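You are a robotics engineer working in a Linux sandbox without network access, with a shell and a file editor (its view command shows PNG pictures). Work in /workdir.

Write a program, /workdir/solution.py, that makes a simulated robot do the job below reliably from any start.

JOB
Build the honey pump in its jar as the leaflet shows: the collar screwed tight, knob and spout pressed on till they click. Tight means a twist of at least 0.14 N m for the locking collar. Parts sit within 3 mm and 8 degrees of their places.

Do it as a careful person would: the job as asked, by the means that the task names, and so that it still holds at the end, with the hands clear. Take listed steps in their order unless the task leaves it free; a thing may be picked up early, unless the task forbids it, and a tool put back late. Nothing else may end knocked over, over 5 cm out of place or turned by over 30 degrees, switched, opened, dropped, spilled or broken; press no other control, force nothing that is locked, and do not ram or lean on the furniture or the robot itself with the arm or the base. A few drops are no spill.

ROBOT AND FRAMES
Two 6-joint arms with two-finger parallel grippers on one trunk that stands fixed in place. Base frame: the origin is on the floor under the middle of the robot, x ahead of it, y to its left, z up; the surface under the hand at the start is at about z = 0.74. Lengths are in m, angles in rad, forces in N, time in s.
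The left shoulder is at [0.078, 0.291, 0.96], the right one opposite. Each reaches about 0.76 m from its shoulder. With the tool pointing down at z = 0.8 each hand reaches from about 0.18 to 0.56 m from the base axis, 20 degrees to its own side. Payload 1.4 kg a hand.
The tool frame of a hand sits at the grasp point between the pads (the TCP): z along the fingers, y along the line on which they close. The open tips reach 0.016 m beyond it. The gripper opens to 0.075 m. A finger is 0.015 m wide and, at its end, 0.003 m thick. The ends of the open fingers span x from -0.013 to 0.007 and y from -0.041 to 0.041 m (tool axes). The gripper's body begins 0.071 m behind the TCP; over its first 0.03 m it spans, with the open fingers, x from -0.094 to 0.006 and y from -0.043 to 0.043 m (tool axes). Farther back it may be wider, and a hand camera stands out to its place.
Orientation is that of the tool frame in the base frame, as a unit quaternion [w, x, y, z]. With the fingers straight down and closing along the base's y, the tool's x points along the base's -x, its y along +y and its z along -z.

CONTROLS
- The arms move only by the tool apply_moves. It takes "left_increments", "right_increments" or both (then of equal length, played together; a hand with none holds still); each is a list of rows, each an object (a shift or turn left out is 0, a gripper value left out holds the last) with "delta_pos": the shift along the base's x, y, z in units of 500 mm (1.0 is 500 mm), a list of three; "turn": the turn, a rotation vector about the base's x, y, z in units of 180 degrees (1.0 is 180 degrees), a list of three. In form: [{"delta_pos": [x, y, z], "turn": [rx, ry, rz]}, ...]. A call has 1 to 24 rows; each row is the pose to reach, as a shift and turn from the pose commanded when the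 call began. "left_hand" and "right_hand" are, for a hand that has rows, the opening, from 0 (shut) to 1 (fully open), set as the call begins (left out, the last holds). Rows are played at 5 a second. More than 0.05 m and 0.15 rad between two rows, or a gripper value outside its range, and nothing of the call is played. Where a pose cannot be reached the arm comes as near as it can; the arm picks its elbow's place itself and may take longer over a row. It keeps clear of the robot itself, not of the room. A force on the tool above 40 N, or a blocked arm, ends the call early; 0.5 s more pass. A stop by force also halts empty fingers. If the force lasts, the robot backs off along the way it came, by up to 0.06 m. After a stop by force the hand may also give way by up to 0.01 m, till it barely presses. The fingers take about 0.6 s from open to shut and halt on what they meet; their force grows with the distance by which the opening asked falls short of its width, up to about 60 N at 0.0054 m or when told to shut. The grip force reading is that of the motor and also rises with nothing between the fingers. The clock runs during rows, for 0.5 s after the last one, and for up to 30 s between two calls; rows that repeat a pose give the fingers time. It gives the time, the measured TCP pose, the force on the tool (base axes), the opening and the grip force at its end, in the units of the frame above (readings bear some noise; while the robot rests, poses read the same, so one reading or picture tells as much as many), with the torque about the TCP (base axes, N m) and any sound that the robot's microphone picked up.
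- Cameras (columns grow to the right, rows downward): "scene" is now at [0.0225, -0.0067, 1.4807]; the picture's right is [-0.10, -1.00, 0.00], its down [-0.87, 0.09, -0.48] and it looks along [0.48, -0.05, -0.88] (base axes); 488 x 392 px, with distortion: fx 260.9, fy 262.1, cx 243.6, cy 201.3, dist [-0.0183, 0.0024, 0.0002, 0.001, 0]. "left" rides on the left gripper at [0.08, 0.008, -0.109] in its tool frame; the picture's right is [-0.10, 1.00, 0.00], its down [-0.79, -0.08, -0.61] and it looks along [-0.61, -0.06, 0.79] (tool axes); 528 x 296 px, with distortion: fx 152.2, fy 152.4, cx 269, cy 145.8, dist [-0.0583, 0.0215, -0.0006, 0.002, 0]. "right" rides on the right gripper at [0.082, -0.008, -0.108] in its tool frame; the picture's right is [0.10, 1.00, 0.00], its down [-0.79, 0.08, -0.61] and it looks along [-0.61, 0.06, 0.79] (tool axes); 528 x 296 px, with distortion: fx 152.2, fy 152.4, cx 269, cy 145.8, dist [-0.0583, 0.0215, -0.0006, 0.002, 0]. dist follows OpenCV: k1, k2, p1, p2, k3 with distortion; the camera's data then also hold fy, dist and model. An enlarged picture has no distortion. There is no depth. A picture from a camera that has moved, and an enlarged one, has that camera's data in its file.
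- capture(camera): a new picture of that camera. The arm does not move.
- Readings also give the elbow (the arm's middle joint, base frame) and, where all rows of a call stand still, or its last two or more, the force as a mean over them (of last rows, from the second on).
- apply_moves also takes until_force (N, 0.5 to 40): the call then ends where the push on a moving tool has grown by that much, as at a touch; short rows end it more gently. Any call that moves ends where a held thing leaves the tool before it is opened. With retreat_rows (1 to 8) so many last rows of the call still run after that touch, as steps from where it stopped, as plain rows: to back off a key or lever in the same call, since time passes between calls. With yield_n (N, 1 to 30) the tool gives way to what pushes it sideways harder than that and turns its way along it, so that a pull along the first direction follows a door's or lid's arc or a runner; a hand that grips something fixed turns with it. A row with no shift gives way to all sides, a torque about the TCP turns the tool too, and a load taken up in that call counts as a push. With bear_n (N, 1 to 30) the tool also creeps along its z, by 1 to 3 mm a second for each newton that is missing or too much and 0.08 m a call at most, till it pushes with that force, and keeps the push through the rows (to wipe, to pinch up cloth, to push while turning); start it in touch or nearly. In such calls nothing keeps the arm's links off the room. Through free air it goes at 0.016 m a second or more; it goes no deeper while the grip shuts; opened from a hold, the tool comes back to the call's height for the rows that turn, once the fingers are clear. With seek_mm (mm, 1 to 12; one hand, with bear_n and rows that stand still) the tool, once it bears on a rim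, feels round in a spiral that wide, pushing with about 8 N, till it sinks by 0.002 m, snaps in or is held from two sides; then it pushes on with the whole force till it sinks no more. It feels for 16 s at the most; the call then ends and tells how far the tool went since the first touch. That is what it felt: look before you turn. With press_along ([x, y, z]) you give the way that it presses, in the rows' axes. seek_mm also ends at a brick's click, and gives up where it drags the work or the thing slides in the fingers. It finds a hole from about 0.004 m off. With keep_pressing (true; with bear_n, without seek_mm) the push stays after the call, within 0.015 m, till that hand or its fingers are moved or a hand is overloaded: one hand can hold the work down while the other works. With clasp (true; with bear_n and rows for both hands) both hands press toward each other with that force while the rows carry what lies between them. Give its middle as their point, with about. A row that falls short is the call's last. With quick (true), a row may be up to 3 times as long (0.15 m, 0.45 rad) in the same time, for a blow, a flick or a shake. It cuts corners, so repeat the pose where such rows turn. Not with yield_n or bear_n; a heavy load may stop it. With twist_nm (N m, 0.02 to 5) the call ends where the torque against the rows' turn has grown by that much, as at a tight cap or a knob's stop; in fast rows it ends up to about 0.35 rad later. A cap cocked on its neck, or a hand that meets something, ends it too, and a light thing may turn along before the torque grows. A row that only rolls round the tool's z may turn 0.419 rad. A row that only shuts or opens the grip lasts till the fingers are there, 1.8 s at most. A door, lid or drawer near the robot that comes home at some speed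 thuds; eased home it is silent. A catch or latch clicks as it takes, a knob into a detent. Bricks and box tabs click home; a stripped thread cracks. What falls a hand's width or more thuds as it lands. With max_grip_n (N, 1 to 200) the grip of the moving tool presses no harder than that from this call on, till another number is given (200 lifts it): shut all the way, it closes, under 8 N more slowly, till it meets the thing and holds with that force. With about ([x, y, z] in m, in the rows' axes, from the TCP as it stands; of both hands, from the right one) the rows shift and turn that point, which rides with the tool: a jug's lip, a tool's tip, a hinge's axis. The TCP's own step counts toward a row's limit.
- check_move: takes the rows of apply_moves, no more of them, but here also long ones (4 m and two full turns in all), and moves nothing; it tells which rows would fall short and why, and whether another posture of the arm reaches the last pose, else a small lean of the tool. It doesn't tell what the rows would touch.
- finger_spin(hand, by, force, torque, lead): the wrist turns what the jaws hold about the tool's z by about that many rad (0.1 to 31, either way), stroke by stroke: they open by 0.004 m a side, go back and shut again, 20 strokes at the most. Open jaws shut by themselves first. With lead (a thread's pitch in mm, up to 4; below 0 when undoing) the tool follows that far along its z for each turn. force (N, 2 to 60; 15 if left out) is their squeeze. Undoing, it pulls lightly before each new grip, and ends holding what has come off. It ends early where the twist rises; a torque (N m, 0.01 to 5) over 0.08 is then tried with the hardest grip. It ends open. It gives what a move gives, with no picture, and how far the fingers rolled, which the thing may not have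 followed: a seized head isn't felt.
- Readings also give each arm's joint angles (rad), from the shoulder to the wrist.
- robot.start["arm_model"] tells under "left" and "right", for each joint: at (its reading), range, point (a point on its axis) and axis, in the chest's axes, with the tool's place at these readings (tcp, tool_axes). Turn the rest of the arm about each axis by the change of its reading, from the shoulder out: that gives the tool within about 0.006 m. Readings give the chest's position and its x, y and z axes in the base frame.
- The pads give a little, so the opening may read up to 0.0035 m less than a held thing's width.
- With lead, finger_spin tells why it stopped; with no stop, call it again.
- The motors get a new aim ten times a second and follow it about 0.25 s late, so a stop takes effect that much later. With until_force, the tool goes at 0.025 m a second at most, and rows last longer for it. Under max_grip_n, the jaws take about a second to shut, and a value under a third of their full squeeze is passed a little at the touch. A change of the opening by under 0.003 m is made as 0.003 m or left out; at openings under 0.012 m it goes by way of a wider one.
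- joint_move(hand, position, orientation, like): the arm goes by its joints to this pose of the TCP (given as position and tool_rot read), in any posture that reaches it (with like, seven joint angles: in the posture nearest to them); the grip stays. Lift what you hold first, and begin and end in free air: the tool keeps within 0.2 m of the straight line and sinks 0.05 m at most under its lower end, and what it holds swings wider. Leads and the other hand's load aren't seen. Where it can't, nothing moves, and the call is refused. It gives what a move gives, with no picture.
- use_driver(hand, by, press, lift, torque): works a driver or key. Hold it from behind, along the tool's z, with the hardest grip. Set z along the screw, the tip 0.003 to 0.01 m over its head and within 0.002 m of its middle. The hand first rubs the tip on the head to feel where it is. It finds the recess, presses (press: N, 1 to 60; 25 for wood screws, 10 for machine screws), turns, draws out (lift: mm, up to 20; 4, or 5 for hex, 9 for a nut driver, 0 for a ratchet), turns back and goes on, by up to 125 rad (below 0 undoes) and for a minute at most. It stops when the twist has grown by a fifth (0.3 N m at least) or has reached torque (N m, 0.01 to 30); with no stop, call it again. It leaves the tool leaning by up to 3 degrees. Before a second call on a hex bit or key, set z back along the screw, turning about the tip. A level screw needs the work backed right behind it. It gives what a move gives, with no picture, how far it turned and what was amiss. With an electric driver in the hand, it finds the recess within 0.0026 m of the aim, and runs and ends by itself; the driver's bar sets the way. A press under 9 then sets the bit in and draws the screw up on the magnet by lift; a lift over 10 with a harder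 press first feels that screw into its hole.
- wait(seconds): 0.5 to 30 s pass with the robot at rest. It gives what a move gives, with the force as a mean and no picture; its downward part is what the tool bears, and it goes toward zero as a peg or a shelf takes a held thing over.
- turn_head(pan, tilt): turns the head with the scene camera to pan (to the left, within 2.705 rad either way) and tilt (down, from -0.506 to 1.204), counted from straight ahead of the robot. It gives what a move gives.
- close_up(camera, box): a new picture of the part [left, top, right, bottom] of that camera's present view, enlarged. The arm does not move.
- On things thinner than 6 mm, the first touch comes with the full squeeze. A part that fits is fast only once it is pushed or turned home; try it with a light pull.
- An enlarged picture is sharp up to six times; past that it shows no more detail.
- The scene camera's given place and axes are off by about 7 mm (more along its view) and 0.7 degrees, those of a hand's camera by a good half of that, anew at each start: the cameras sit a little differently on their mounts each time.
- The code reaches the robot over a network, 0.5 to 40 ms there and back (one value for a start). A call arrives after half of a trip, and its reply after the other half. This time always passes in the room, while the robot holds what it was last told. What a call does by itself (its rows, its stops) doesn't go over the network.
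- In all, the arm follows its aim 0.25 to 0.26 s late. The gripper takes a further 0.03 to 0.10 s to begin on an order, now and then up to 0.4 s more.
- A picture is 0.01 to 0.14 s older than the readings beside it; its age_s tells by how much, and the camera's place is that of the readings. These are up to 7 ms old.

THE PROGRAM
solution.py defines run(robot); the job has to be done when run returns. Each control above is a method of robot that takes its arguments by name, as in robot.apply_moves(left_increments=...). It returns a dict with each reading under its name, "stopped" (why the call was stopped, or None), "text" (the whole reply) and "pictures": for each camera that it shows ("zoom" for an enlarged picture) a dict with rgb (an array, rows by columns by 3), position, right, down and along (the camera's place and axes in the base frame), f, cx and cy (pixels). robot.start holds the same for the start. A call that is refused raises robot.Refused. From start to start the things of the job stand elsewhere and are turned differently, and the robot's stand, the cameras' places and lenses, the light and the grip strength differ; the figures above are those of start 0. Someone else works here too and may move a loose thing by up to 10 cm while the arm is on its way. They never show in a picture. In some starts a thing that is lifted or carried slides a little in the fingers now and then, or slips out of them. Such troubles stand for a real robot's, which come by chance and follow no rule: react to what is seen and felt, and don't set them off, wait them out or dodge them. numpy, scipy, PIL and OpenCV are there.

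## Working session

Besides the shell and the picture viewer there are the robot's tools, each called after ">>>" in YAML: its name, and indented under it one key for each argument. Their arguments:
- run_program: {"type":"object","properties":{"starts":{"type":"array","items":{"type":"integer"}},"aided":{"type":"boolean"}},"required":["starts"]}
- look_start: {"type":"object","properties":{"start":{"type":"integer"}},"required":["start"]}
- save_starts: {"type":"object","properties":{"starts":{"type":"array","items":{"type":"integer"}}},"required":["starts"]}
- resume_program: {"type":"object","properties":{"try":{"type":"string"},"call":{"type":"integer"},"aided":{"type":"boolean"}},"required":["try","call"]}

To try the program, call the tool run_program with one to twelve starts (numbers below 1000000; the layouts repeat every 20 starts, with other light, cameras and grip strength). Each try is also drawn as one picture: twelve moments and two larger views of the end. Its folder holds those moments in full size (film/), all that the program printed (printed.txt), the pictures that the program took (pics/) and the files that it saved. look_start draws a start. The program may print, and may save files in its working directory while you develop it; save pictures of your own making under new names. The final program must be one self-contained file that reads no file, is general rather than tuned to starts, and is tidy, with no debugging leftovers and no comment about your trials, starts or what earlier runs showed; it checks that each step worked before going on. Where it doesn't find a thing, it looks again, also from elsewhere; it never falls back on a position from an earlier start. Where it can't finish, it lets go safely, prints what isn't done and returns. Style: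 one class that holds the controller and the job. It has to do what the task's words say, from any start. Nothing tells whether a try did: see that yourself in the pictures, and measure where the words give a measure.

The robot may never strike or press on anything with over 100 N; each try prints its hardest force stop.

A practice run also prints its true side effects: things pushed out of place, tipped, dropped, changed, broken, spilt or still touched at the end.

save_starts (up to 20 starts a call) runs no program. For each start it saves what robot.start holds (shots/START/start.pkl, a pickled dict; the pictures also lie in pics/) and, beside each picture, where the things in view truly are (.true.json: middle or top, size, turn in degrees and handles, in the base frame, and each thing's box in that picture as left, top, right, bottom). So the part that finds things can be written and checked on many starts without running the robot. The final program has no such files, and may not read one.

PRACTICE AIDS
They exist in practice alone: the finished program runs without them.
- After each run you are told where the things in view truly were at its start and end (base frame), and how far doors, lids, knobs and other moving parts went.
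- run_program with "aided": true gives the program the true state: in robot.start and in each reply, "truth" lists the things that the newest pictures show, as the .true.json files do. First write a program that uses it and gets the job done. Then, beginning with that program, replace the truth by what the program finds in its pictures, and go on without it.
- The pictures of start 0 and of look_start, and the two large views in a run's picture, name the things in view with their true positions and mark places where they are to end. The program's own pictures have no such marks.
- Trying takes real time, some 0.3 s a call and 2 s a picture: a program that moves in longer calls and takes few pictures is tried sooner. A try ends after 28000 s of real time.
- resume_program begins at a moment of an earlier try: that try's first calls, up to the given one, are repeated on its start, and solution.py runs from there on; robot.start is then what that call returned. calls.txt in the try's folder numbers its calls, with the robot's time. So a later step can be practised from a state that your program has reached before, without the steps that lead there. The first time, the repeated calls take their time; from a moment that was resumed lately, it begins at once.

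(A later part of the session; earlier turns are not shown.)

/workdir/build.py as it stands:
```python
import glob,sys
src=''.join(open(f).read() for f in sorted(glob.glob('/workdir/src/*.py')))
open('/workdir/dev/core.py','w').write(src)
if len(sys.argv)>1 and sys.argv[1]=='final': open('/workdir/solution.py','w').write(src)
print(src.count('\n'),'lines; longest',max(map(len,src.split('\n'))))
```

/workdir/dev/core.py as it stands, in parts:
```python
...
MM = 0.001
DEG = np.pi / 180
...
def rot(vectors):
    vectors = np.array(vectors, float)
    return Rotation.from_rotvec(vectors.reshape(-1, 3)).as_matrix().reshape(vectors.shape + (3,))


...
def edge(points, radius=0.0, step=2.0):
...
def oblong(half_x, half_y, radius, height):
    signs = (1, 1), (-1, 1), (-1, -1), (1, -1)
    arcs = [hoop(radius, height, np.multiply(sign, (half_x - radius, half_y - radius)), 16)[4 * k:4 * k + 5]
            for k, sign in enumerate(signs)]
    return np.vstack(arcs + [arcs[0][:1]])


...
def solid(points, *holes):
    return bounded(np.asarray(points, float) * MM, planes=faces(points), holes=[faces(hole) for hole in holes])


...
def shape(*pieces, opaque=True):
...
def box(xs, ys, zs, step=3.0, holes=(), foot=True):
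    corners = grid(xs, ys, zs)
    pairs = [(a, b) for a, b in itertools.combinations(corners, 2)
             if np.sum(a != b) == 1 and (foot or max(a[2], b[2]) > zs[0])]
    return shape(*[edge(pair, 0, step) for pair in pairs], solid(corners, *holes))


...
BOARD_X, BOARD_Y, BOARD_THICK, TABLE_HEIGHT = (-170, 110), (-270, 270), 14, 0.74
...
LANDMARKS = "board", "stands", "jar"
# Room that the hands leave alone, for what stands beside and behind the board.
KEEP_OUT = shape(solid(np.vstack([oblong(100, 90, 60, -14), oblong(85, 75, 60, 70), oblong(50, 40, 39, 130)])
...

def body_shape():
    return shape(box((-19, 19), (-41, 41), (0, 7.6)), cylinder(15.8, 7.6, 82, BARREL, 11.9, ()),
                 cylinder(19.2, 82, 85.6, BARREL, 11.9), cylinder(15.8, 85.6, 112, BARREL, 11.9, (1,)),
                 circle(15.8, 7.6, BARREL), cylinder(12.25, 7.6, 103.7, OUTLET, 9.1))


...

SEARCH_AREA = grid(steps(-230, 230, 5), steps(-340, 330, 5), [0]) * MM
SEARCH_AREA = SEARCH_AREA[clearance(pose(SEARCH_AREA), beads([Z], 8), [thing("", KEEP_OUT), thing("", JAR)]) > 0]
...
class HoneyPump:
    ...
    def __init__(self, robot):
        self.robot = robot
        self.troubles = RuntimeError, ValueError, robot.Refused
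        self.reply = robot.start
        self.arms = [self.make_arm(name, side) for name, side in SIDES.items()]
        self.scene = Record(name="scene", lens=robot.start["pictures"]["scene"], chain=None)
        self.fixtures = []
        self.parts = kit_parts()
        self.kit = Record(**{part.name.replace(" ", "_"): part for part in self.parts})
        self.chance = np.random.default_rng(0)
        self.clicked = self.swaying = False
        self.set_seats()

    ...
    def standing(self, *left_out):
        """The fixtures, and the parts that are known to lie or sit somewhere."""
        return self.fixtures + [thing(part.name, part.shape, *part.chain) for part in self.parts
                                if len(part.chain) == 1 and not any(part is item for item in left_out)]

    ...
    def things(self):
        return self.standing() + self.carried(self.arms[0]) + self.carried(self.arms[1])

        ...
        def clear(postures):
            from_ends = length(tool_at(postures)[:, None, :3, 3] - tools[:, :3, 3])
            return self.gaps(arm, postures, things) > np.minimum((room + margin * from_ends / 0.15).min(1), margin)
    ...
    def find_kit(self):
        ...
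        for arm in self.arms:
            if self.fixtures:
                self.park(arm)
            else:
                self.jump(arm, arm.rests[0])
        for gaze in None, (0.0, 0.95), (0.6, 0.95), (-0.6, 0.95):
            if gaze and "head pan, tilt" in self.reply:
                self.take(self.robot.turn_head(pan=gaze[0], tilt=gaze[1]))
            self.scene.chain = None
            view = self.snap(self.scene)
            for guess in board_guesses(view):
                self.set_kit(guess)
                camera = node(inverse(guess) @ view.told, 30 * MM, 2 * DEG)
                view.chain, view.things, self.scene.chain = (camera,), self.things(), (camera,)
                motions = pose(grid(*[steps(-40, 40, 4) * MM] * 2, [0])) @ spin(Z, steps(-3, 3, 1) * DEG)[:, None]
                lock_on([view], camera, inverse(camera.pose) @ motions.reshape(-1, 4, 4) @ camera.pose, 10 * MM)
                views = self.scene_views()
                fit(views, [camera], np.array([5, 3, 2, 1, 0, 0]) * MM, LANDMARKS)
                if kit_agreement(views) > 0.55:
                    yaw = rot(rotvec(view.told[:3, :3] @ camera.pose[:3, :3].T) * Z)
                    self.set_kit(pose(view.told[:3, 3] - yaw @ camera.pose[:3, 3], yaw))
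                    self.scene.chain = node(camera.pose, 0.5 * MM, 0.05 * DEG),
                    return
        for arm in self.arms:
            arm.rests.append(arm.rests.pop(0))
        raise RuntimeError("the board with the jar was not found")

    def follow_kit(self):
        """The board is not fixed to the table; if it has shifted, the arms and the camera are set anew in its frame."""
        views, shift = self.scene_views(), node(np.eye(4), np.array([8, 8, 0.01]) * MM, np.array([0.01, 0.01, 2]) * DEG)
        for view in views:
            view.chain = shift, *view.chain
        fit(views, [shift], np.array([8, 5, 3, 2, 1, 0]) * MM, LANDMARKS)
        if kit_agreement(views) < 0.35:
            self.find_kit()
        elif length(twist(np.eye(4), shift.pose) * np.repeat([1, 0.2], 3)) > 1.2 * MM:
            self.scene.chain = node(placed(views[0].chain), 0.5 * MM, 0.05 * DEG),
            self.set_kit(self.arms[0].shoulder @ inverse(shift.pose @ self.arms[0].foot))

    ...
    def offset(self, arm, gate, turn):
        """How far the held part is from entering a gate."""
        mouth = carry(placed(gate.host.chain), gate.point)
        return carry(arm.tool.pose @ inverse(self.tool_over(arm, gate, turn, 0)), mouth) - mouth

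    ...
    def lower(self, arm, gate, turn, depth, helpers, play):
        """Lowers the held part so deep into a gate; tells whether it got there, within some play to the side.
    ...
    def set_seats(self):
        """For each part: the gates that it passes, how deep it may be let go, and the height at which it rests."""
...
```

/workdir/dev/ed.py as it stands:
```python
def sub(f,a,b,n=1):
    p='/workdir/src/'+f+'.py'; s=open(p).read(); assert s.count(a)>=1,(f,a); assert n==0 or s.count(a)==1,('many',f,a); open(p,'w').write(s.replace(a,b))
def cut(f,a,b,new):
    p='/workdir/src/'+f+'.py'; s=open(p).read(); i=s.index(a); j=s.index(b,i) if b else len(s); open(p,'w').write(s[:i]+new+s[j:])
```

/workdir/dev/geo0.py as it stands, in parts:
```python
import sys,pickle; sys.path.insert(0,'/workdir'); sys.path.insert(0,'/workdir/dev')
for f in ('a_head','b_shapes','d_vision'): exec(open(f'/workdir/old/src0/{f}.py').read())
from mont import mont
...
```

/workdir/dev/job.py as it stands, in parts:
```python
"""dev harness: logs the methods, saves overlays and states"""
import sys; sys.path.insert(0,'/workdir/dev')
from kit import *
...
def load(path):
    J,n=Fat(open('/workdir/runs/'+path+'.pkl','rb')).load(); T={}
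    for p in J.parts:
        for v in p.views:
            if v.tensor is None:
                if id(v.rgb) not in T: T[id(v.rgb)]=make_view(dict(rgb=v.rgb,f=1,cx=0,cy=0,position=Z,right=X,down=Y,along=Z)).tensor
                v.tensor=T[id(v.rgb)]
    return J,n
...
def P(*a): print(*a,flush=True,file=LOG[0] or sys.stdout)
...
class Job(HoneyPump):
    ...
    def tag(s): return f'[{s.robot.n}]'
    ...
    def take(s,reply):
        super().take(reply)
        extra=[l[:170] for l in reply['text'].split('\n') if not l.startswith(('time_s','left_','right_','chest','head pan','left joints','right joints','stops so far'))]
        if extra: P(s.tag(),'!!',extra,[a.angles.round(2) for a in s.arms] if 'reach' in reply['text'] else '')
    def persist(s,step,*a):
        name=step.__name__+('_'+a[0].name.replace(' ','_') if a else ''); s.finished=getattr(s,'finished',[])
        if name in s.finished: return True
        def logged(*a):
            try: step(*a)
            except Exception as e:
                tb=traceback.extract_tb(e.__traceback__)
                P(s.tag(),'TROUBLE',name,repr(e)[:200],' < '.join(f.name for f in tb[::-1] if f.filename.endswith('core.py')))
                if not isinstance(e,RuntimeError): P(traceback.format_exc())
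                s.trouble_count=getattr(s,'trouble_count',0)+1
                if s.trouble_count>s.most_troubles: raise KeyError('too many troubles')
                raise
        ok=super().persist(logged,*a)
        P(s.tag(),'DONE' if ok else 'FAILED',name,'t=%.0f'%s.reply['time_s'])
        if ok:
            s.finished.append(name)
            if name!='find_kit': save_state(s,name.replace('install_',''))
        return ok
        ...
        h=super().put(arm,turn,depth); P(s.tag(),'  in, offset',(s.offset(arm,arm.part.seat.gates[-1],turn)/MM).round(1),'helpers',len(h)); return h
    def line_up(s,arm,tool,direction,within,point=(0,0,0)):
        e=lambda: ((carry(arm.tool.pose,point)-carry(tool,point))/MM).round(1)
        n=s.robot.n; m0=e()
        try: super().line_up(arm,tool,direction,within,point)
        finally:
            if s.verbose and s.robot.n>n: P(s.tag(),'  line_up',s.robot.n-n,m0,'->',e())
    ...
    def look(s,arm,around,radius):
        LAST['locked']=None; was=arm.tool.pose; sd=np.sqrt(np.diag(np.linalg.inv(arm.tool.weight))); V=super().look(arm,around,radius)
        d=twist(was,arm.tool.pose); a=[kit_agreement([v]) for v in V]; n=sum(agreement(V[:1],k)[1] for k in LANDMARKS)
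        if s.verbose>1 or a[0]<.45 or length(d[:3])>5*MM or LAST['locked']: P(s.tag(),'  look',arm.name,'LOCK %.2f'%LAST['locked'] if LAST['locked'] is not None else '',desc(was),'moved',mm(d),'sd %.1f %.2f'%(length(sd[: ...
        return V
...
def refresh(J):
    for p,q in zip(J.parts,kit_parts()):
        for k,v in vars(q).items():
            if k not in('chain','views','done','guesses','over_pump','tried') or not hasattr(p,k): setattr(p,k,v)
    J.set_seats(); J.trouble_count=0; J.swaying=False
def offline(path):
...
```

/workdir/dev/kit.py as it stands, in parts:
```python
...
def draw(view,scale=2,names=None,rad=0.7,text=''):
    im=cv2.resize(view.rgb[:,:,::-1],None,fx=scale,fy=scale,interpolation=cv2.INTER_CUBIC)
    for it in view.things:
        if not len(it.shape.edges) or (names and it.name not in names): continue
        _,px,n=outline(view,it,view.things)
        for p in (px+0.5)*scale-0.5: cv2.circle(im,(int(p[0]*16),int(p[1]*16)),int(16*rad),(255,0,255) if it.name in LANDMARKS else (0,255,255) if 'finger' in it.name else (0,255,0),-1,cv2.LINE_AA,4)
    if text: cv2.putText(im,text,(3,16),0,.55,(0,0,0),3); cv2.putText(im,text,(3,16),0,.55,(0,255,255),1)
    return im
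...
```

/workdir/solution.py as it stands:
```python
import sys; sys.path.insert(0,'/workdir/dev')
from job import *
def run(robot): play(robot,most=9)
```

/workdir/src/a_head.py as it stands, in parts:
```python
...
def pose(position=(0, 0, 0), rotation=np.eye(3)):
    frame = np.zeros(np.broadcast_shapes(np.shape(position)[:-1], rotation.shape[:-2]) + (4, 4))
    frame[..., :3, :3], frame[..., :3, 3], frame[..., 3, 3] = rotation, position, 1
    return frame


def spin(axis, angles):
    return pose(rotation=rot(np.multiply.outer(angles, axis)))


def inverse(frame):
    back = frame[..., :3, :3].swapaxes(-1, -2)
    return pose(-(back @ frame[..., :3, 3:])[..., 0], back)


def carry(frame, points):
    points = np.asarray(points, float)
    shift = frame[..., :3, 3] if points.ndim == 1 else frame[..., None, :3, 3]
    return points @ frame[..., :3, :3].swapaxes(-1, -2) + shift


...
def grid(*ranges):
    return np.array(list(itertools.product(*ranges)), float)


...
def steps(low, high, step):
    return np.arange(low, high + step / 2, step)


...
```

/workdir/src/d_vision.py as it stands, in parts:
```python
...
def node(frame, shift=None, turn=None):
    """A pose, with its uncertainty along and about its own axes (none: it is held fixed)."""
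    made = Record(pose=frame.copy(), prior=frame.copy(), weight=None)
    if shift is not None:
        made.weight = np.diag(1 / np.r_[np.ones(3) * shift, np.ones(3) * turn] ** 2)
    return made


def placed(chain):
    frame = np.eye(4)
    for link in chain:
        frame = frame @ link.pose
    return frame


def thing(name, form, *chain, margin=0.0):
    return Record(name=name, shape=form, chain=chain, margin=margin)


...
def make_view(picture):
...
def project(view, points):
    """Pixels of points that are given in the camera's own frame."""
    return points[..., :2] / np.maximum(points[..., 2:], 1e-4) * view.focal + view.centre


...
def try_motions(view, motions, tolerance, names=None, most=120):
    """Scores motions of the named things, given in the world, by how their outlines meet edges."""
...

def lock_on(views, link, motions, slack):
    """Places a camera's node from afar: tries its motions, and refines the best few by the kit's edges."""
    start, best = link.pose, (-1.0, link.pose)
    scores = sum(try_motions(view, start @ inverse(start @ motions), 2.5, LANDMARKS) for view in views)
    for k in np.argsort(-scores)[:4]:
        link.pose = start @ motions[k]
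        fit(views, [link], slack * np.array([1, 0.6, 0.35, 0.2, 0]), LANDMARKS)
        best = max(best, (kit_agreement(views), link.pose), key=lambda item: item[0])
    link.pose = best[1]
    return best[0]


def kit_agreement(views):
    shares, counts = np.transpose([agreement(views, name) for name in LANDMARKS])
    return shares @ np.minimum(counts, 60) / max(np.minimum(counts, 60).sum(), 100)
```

View /tmp/a.png

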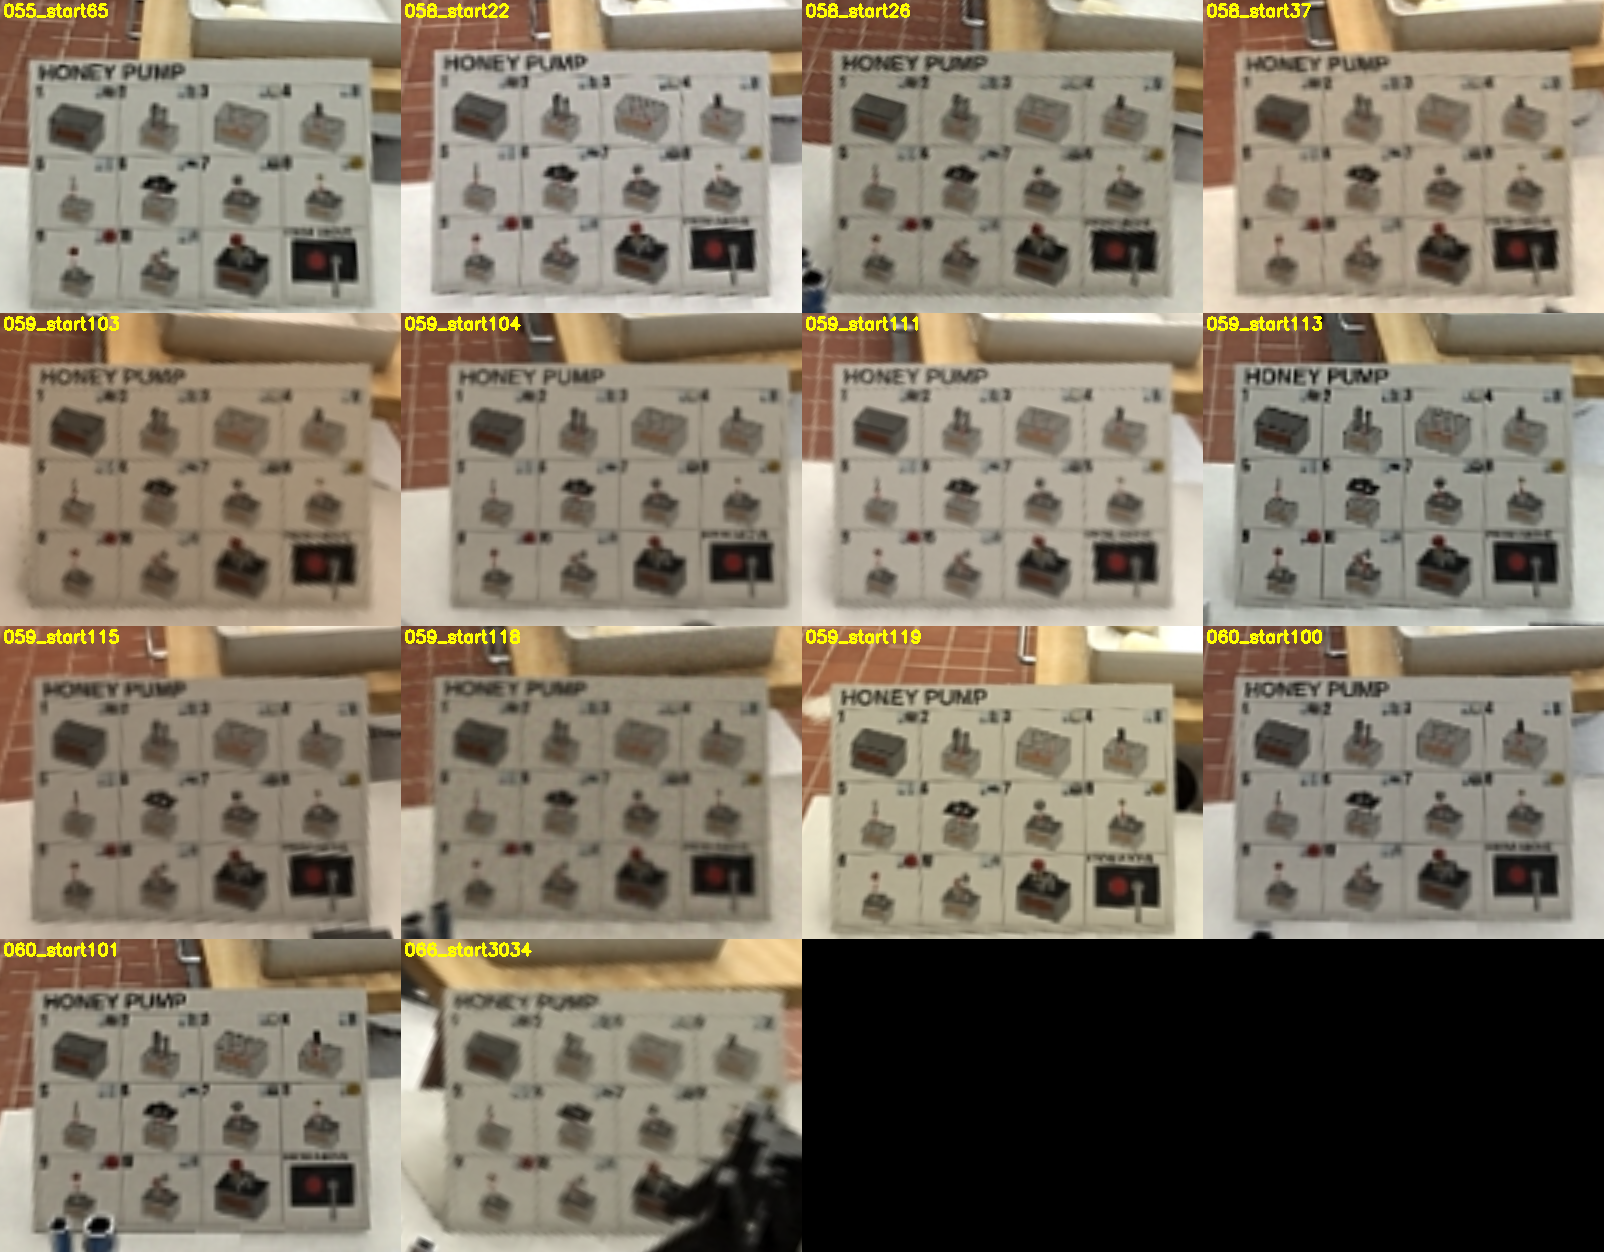

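```bash
cd /workdir && export OMP_NUM_THREADS=1 OPENBLAS_NUM_THREADS=1 && cat > /tmp/e9.py <<'E'
import sys; sys.path.insert(0,'/workdir/dev')
from ed import sub,cut
cut('c_parts','''# Room that the hands leave alone''','''def body_shape''','''# Room that the hands leave alone, for what stands beside the board.
KEEP_OUT = shape(solid(np.vstack([oblong(100, 90, 60, -14), oblong(85, 75, 60, 70), oblong(50, 40, 39, 130)])
                       + (-15, -420, 0)),
                 solid(grid((-200, 150), (-900, -530), (-14, 50))))
# The leaflet leans behind the board: its outline and print, the room that it takes, and all room that it may take.
LEAFLET = shape(*[box((0, 0.1), ys, zs, 8) for ys, zs in (((-211, 211), (0, 307)), ((-192, -114), (32, 81)))],
                *[edge([(0, y, 10), (0, y, 277)], 0, 8) for y in (-102, 0, 102)],
                *[edge([(0, -203, z), (0, 203, z)], 0, 8) for z in (97, 186)])
LEAFLET_ROOM, LEAFLET_RANGE = (
    shape(solid([(x, y, z) for x, z in ((-ahead, -20), (-ahead, 315), (140, 70)) for y in (-half, half)]))
    for ahead, half in ((4, 216), (35, 280)))


''')
sub('d_vision','''def lock_on(''','''def find_leaflet(view):
    """The room to leave to the leaflet: where a view shows it, or else wherever it may stand."""
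    middle = pose((0.22, -0.06, -BOARD_THICK * MM), rot(28 * DEG * Y))
    link = node(middle)
    view.things = view.things + [thing("leaflet", LEAFLET, link)]
    for step, tolerance in (8, 2.0), (2, 1.0):
        foot, shifts = pose(link.pose[:3, 3]), grid(steps(-9, 9, 1), steps(-20, 20, 1), [0]) * step * MM
        motions = (foot @ pose(shifts)[:, None] @ spin(Z, steps(-2, 2, 0.25) * step * DEG) @ inverse(foot))
        scores = try_motions(view, motions.reshape(-1, 4, 4), tolerance, ["leaflet"], 200)
        link.pose = motions.reshape(-1, 4, 4)[scores.argmax()] @ link.pose
    return thing("leaflet", *((LEAFLET_ROOM, link) if scores.max() > 0.5 else (LEAFLET_RANGE, node(middle))))


def lock_on(''')
sub('d_wfind','steps(-230, 230, 5), steps(-340','steps(-230, 270, 5), steps(-340')
sub('g_control','        self.fixtures = []\n','        self.fixtures, self.leaflet = [], []\n')
sub('g_control','''        return self.fixtures + [thing(part.name, part.shape, *part.chain) for part in self.parts
                                if len(part.chain) == 1 and not any(part is item for item in left_out)]''','''        parts = [part for part in self.parts if len(part.chain) == 1 and not any(part is item for item in left_out)]
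        return self.fixtures + self.leaflet + [thing(part.name, part.shape, *part.chain) for part in parts]''')
sub('h_look','''            self.scene.chain = None
''','''            self.scene.chain, self.leaflet = None, []
''')
sub('h_look','''                    self.scene.chain = node(camera.pose, 0.5 * MM, 0.05 * DEG),
''','''                    self.scene.chain, self.leaflet = (node(camera.pose, 0.5 * MM, 0.05 * DEG),), [find_leaflet(view)]
''')
sub('h_look','kit_agreement(views) < 0.35','kit_agreement(views) < 0.42')
E
python3 /tmp/e9.py && python3 build.py && cat > /tmp/lf4.py <<'E'
import sys; sys.path.insert(0,'/workdir/dev')
from job import *
C=pickle.load(open('/tmp/lcases.pkl','rb')); ims=[]
f=core.try_motions; S=[]
def g(*a): r=f(*a); S.append(r); return r
core.try_motions=g
for run,pic,cam in sorted(C,key=lambda c:int(c[0].split('start')[1].split('_')[0])%20):
    v=make_view(pic); v.chain=node(cam),; t=time.time(); S.clear()
    it=find_leaflet(v); F=placed(v.things[-1].chain)
    print(run,'%.2f %.2f'%(S[0].max(),S[1].max()),'median %.2f 99%% %.2f'%tuple(np.percentile(S[0],[50,99])),(F[:2,3]/MM).round(),'%.1f'%(np.arctan2(-F[0,1],F[1,1])/DEG),'%.1fs'%(time.time()-t))
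    c=project(v,carry(inverse(cam),(.29,-.06,.1))).astype(int); im=draw(v,1,rad=.5); im=cv2.getRectSubPix(im,(200,150),tuple(map(float,c))); cv2.putText(im,run[9:],(3,16),0,.55,(0,255,255),2); ims.append(im)
cv2.imwrite('/tmp/a.png',np.vstack([np.hstack(ims[k:k+8]) for k in range(0,len(ims),8)]))
E
python3 /tmp/lf4.py
```

```text
2182 lines; longest 120
060_start100 0.78 0.65 median 0.37 99% 0.58 [226. -60.] -6.0 0.4s
066_start1000 0.72 0.59 median 0.33 99% 0.50 [226. -62.] -6.0 0.4s
067_start1000 0.72 0.59 median 0.33 99% 0.50 [226. -62.] -6.0 0.4s
060_start101 0.80 0.63 median 0.36 99% 0.59 [194.  36.] -7.0 0.4s
066_start3001 0.70 0.57 median 0.41 99% 0.57 [196.  34.] -7.5 0.4s
058_start22 0.76 0.65 median 0.36 99% 0.55 [230. -66.] -5.0 0.4s
058_start42 0.72 0.60 median 0.36 99% 0.54 [230. -64.] -5.0 0.4s
060_start122 0.80 0.69 median 0.37 99% 0.59 [230. -66.] -5.0 0.4s
067_start1002 0.85 0.76 median 0.38 99% 0.61 [228. -66.] -5.0 0.4s
059_start103 0.74 0.62 median 0.38 99% 0.58 [ 216. -140.] 10.5 0.4s
066_start43 0.50 0.38 median 0.34 99% 0.44 [ 216. -146.] 10.5 0.4s
067_start1003 0.70 0.61 median 0.36 99% 0.54 [ 214. -140.] 10.0 0.4s
067_start43 0.50 0.39 median 0.34 99% 0.44 [ 216. -146.] 10.5 0.4s
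059_start104 0.80 0.68 median 0.39 99% 0.60 [206. -36.] -7.5 0.4s
060_start124 0.79 0.70 median 0.40 99% 0.60 [208. -34.] -8.0 0.5s
066_start3004 0.64 0.51 median 0.32 99% 0.47 [206. -34.] -7.5 0.4s
055_start65 0.77 0.66 median 0.40 99% 0.58 [ 206. -114.] 5.0 0.4s
059_start105 0.82 0.68 median 0.41 99% 0.62 [ 208. -114.] 5.0 0.4s
060_start125 0.82 0.69 median 0.40 99% 0.59 [ 206. -114.] 5.0 0.4s
066_start3005 0.73 0.61 median 0.41 99% 0.60 [ 208. -120.] 5.0 0.4s
067_start3005 0.73 0.61 median 0.41 99% 0.60 [ 208. -116.] 5.0 0.4s
058_start26 0.71 0.62 median 0.35 99% 0.53 [212. -38.] 9.0 0.4s
058_start46 0.51 0.38 median 0.31 99% 0.45 [212. -44.] 9.0 0.4s
058_start86 0.75 0.63 median 0.37 99% 0.57 [212. -40.] 9.0 0.4s
060_start126 0.78 0.68 median 0.37 99% 0.58 [212. -38.] 9.0 0.4s
066_start3006 0.72 0.57 median 0.38 99% 0.57 [210. -40.] 9.5 0.4s
067_start3006 0.72 0.57 median 0.38 99% 0.57 [212. -40.] 9.5 0.4s
067_start46 0.69 0.59 median 0.36 99% 0.59 [214. -46.] 9.0 0.5s
059_start111 0.82 0.72 median 0.38 99% 0.60 [ 214. -104.] 5.0 0.4s
059_start113 0.79 0.69 median 0.38 99% 0.60 [186.   0.] -0.0 0.4s
060_start133 0.69 0.62 median 0.34 99% 0.53 [188.   0.] -0.0 0.4s
066_start3034 0.59 0.40 median 0.41 99% 0.53 [190. -98.] -3.5 0.4s
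067_start3034 0.59 0.41 median 0.41 99% 0.53 [ 194. -100.] -1.0 0.4s
059_start115 0.76 0.65 median 0.38 99% 0.58 [216. -44.] -5.0 0.4s
058_start37 0.71 0.62 median 0.37 99% 0.56 [214. -58.] -7.5 0.4s
058_start57 0.75 0.62 median 0.33 99% 0.51 [212. -54.] -8.0 0.4s
058_start97 0.71 0.63 median 0.35 99% 0.53 [216. -58.] -8.0 0.4s
060_start137 0.77 0.62 median 0.32 99% 0.50 [212. -56.] -7.5 0.4s
059_start118 0.70 0.61 median 0.33 99% 0.52 [220. -86.] -8.5 0.4s
059_start119 0.86 0.74 median 0.37 99% 0.61 [234.  10.] 4.5 0.4s
```

View /tmp/a.png

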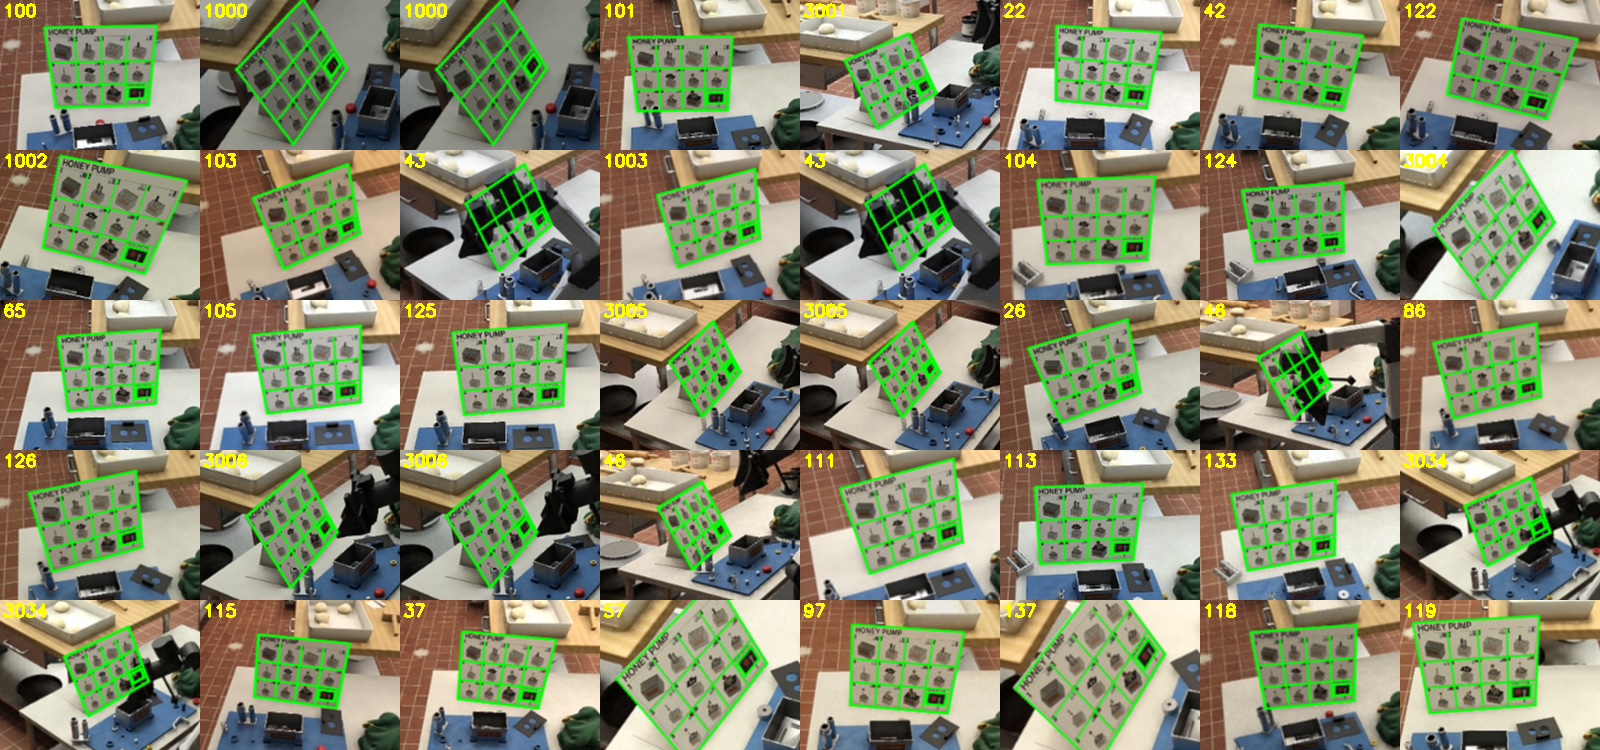

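```bash
cd /workdir && python3 - <<'E'
import sys; sys.path.insert(0,'/workdir/dev')
from ed import sub
sub('d_vision','scores.max() > 0.5 else','scores.max() > 0.45 else')
sub('d_vision','''        motions = (foot @ pose(shifts)[:, None] @ spin(Z, steps(-2, 2, 0.25) * step * DEG) @ inverse(foot))
        scores = try_motions(view, motions.reshape(-1, 4, 4), tolerance, ["leaflet"], 200)
        link.pose = motions.reshape(-1, 4, 4)[scores.argmax()] @ link.pose
''','''        turns = spin(Z, steps(-2, 2, 0.25) * step * DEG)
        motions = (foot @ pose(shifts)[:, None] @ turns @ inverse(foot)).reshape(-1, 4, 4)
        scores = try_motions(view, motions, tolerance, ["leaflet"], 200)
        link.pose = motions[scores.argmax()] @ link.pose
''')
E
python3 build.py; cat dev/dummy.py; cat dev/dsum; grep -n '"room"' src/*.py
```

```text
2183 lines; longest 120
"""kinematic dummy: planning and routing without a simulator"""
import sys; sys.path.insert(0,'/workdir/dev')
from job import *
import job
class Fake:
    Refused=KeyError; n=0; now=0
class Dummy(Job):
    def __init__(s,layout):
        f=Fake(); f.start=pickle.load(open(f'/workdir/shots/{layout}/start.pkl','rb')); s.layout=layout
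        super().__init__(f); s.most_troubles=1; s.references=False; s.verbose=0; s.rows=0; s.target=None
        s.real=pickle.load(open(f'/workdir/dev/poses{layout}.pkl','rb')); s.strokes=0
    def find_kit(s):
        T=truth_of(s.layout); o=np.array(T['jar']['centre'])*(1,1,0)+(0,0,.754); s.set_kit(pose(o))
        for a in s.arms:
            a.mount.pose=a.mount.prior; s.jump(a,a.rests[0])
        s.scene.chain=(node(inverse(pose(o))@told_camera(s.scene.lens)),)
    def jump(s,arm,q): arm.aim=arm.wanted=arm.angles=q; s.renew(arm)
    def trim(s,*a): pass
    def send(s,arm,aims,**o):
        s.rows+=len(aims); s.robot.n+=1+len(aims)//24; s.robot.now+=len(aims)*.2+.5
        if len(aims): arm.aim=aims[-1]
        arm.angles=arm.wanted
        if arm.name+'_hand' in o: arm.width=max(o[arm.name+'_hand']*FULL_OPENING,s.target or 0)
        s.renew(arm); return True
    def grasp(s,arm,width,*a): s.target=width; HoneyPump.grasp(s,arm,width,*a); s.target=None
    def survey(s,views):
        for p in s.parts:
            if not p.done and not p.chain: p.chain=(node(s.real[p.name]),)
        return []
    def scene_views(s): return []
    def look(s,*a): return [None,None]
    def confirm(s,arm,part,afresh=False): return True
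    def measure(s,*a,**k): return []
    def watch(s,part,frame,hands): part.chain=(node(frame),); P('   watch',part.name,[h.name for h in hands]); return True
    def peer(s,part):
        gate=part.seat.gates[0]; mouth=carry(placed(gate.host.chain),gate.point)
        h=s.view_closely(mouth,(0.17,0.2,0.24),lambda sights:-40*sights[:,2,2],squints=steps(-40,40,20)*DEG)
        P('   peer',[(a.name,(placed(a.chain)[:3,3]-mouth).round(3)) for a in h]); return bool(h)
    def press(s,arm):
        q=arm.wanted; f=links(q); arm.push=31; aim=q+yielding(arm,q)
        P('   press lever %.0f aim leeway %.2f rows %d'%(length((f[6]-f[3])[:2,3])/MM,leeway(aim),len(row_aims(q,aim,.8))),q.round(2),aim.round(2)); arm.push=0; s.clicked=True
    def glide(s,*a,**k): return HoneyPump.glide(s,*a,**k)
    def turn_collar(s,arm,stroke,*a,**k):
        HoneyPump.turn_collar(s,arm,stroke,*a,**k); s.strokes+=len(stroke)*5
        if s.strokes>1080: P('   strokes of',len(stroke),arm.name); return .6
        return 0.
    def follow_kit(s): pass
    def drag(s,part,limit):
        r=super().drag(part,limit)
        if r: s.real[part.name]=part.guesses[1]
        return r
    def drive(s,arm,route,*a,**k):
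        lw=leeway(np.array(route)).min()
        if lw<0: P('   LEEWAY %.2f'%lw,[f.name for f in traceback.extract_stack()[-6:-1]])
        return super().drive(arm,route,*a,**k)
job.save_state=lambda *a: None
if __name__=='__main__':
    for L in map(int,sys.argv[1:]):
        LOG[0]=open(f'/tmp/dummy{L}.txt','w'); t=time.time(); J=Dummy(L)
        try: J.build()
        except Exception: P(traceback.format_exc())
        import resource; print(L,'real %.0f sim %.0f mem %.0f'%(time.time()-t,J.robot.now,resource.getrusage(0).ru_maxrss/1e3),flush=True)
#!/bin/bash
for L in "$@"; do echo "== $L $(tail -1 /tmp/dummy$L.txt | cut -c1-50)"; grep -h "plan\|set_down\|TROUBLE\|route\|LEEWAY\|press\|peer \[\]\|Error" /tmp/dummy$L.txt | sed 's/  */ /g; s/\[ /[/g; s/(np.float64(inf),)//' | awk '!(/TROUBLE/ && seen++>0)' | grep -v "plan.*\[[0-3]\.[0-9]* *[0-9.]* *\]" | cut -c1-125; done
src/d_wfind.py:86:        for piece in item.shape.solids if item.name not in ("board", "table", "room") else ():
src/h_look.py:61:                         (("board", BOARD), ("stands", STANDS), ("jar", JAR), ("table", TABLE), ("room", KEEP_OUT))]
src/j_plan.py:72:        others = [item for item in self.standing(part) if item.name not in ("board", "table", "room", "trunk")]
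```

```bash
cd /workdir && export OMP_NUM_THREADS=1 OPENBLAS_NUM_THREADS=1 && cat > /tmp/lf5.py <<'E'
import sys; sys.path.insert(0,'/workdir/dev')
from job import *
cases=pickle.load(open('/tmp/gcases.pkl','rb')); f=core.try_motions; S=[]; R={}
def g(*a): r=f(*a); S.append(r); return r
core.try_motions=g
for name,pic,ref,a in cases:
    if not name.isdigit(): continue
    v=make_view(pic); v.chain=node(pose(-ref)@v.told),; S.clear(); find_leaflet(v); R.setdefault(int(name)%20,[]).append((S[1].max(),placed(v.things[-1].chain)))
for run,pic,cam in pickle.load(open('/tmp/lcases.pkl','rb')):
    v=make_view(pic); v.chain=node(cam),; S.clear(); find_leaflet(v); R[int(run.split('start')[1].split('_')[0])%20].append((S[1].max(),placed(v.things[-1].chain)))
for L in range(20):
    R[L].sort(key=lambda t:-t[0]); print(L,*['%.2f %s %.0f |'%(s,(F[:2,3]/MM).round(),np.arctan2(-F[0,1],F[1,1])/DEG) for s,F in R[L]][:7])
pickle.dump({L:R[L][0][1] for L in R},open('/workdir/dev/leaflets.pkl','wb'))
E
python3 /tmp/lf5.py | sed 's/  */ /g'; python3 - <<'E'
p='/workdir/dev/dummy.py'; s=open(p).read()
s=s.replace("        for a in s.arms:\n            a.mount.pose","        s.leaflet=[thing('leaflet',LEAFLET_ROOM,node(pickle.load(open('/workdir/dev/leaflets.pkl','rb'))[s.layout]))]\n        for a in s.arms:\n            a.mount.pose")
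open(p,'w').write(s)
p='/workdir/dev/job.py'; s=open(p).read()
s=s.replace("    J.set_seats(); J.trouble_count=0;","    J.leaflet=getattr(J,'leaflet',[]); J.set_seats(); J.trouble_count=0;")
s=s.replace("    def line_up(s,","""    def lower(s,arm,gate,turn,depth,*a):
        n=s.robot.n; r=super().lower(arm,gate,turn,depth,*a)
        if not r or s.robot.n>n+3: P(s.tag(),'  LOWER',arm.part.name,r,depth/MM,(s.offset(arm,gate,turn)/MM).round(1))
        return r
    def line_up(s,""")
s=s.replace("            if name!='find_kit': save_state","            if name=='find_kit': P('   leaflet',s.leaflet[0].shape is LEAFLET_ROOM,(placed(s.leaflet[0].chain)[:2,3]/MM).round())\n            else: save_state")
open(p,'w').write(s)
E
cd dev; (python3 dummy.py 0 1 2 3 4 5 6 7 8 9 > /tmp/d1.txt 2>&1 &) ; (python3 dummy.py 10 11 12 13 14 15 16 17 18 19 > /tmp/d2.txt 2>&1 &); sleep 400; cat /tmp/d1.txt /tmp/d2.txt
```

```text
0 0.65 [226. -60.] -6 | 0.59 [226. -62.] -6 | 0.59 [226. -62.] -6 | 0.45 [220. -64.] -8 | 0.40 [234. 46.] -7 | 0.39 [226. -56.] -5 | 0.37 [228. 44.] -3 |
1 0.63 [194. 36.] -7 | 0.57 [196. 34.] -8 | 0.54 [200. 38.] -8 | 0.46 [190. 26.] -4 | 0.43 [194. 24.] -5 | 0.43 [200. 38.] -6 |
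2 0.76 [228. -66.] -5 | 0.69 [230. -66.] -5 | 0.67 [234. -66.] -6 | 0.66 [230. -66.] -6 | 0.65 [230. -66.] -5 | 0.63 [230. -64.] -5 | 0.63 [226. -70.] -3 |
3 0.62 [ 216. -140.] 10 | 0.61 [ 214. -140.] 10 | 0.45 [ 206. -140.] 11 | 0.41 [ 206. -142.] 9 | 0.39 [ 216. -146.] 10 | 0.39 [ 212. -140.] 11 | 0.38 [ 216. -146.] 10 |
4 0.70 [208. -34.] -8 | 0.68 [206. -36.] -8 | 0.62 [200. -40.] -8 | 0.57 [200. -38.] -6 | 0.51 [206. -34.] -8 | 0.45 [200. -38.] -10 | 0.43 [200. -36.] -8 |
5 0.69 [ 206. -114.] 5 | 0.68 [ 208. -114.] 5 | 0.66 [ 206. -114.] 5 | 0.65 [ 212. -118.] 5 | 0.62 [ 208. -114.] 6 | 0.61 [ 208. -116.] 5 | 0.61 [ 208. -120.] 5 |
6 0.68 [212. -38.] 9 | 0.63 [212. -40.] 9 | 0.62 [212. -38.] 9 | 0.59 [214. -46.] 9 | 0.57 [210. -40.] 9 | 0.57 [212. -40.] 9 | 0.54 [210. -40.] 9 |
7 0.51 [220. -28.] 4 | 0.51 [230. -30.] 3 | 0.41 [216. -40.] 6 | 0.37 [214. 76.] 3 | 0.35 [220. -14.] 3 |
8 0.47 [238. 68.] -8 | 0.43 [238. 66.] -10 | 0.43 [242. 68.] -8 | 0.42 [238. 72.] -10 | 0.34 [212. -24.] -11 |
9 0.60 [228. 30.] 4 | 0.50 [228. 28.] 4 | 0.42 [240. 38.] 3 | 0.42 [220. 40.] 3 | 0.42 [220. 30.] 3 |
10 0.64 [232. -2.] -4 | 0.61 [226. -4.] -5 | 0.60 [228. -8.] -4 | 0.54 [232. -4.] -4 | 0.51 [230. -4.] -5 |
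11 0.72 [ 214. -104.] 5 | 0.47 [ 212. -100.] 5 | 0.37 [200. 2.] 3 | 0.37 [198. -36.] 3 | 0.34 [210. -26.] 6 | 0.33 [210. 40.] 2 |
12 0.73 [222. -74.] 4 | 0.52 [220. -76.] 3 | 0.47 [228. -70.] 8 | 0.45 [224. -74.] 5 | 0.41 [216. -72.] 4 |
13 0.69 [184. -4.] -0 | 0.69 [186. 0.] -0 | 0.62 [188. 0.] -0 | 0.60 [186. 2.] -0 | 0.56 [186. 0.] 1 | 0.49 [188. -2.] -0 | 0.48 [184. 0.] -1 |
14 0.65 [ 192. -100.] -3 | 0.62 [192. -90.] -3 | 0.60 [188. -94.] -2 | 0.53 [188. -92.] -4 | 0.41 [ 194. -100.] -1 | 0.40 [190. -98.] -3 |
15 0.65 [216. -44.] -5 | 0.60 [212. -44.] -6 | 0.56 [214. -42.] -5 | 0.39 [196. -44.] -7 | 0.39 [206. -40.] -8 |
16 0.69 [190. 60.] 2 | 0.60 [190. 58.] 2 | 0.54 [194. 62.] 1 | 0.54 [188. 56.] 2 | 0.52 [190. 60.] 1 |
17 0.63 [216. -58.] -8 | 0.62 [212. -56.] -8 | 0.62 [212. -54.] -8 | 0.62 [214. -58.] -8 | 0.56 [210. -60.] -8 | 0.52 [214. -58.] -9 | 0.42 [214. -54.] -10 |
18 0.65 [224. -86.] -8 | 0.61 [220. -86.] -8 | 0.58 [214. -78.] -9 | 0.57 [216. -82.] -8 | 0.57 [222. -86.] -8 | 0.51 [220. -84.] -8 |
19 0.74 [234. 10.] 4 | 0.45 [232. 12.] 4 | 0.44 [228. 6.] 3 | 0.41 [240. 16.] 5 | 0.38 [206. 8.] 4 | 0.38 [222. 10.] 3 |
The pump is built.
0 real 21 sim 577 mem 187
The pump is built.
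1 real 29 sim 640 mem 187
The pump is built.
2 real 29 sim 650 mem 187
The pump is built.
3 real 53 sim 576 mem 193
The pump is built.
4 real 28 sim 611 mem 193
The pump is built.
5 real 24 sim 572 mem 193
The pump is built.
6 real 33 sim 641 mem 193
The pump is built.
7 real 23 sim 569 mem 193
The pump is built.
8 real 48 sim 566 mem 193
The pump is built.
9 real 24 sim 580 mem 193
The pump is built.
10 real 23 sim 585 mem 188
The pump is built.
11 real 14 sim 521 mem 192
The pump is built.
12 real 21 sim 594 mem 192
The pump is built.
13 real 34 sim 619 mem 192
The pump is built.
14 real 35 sim 589 mem 192
The pump is built.
15 real 14 sim 563 mem 192
The pump is built.
16 real 53 sim 614 mem 206
The pump is built.
17 real 23 sim 663 mem 206
The pump is built.
18 real 23 sim 558 mem 206
The pump is built.
19 real 11 sim 536 mem 206
```

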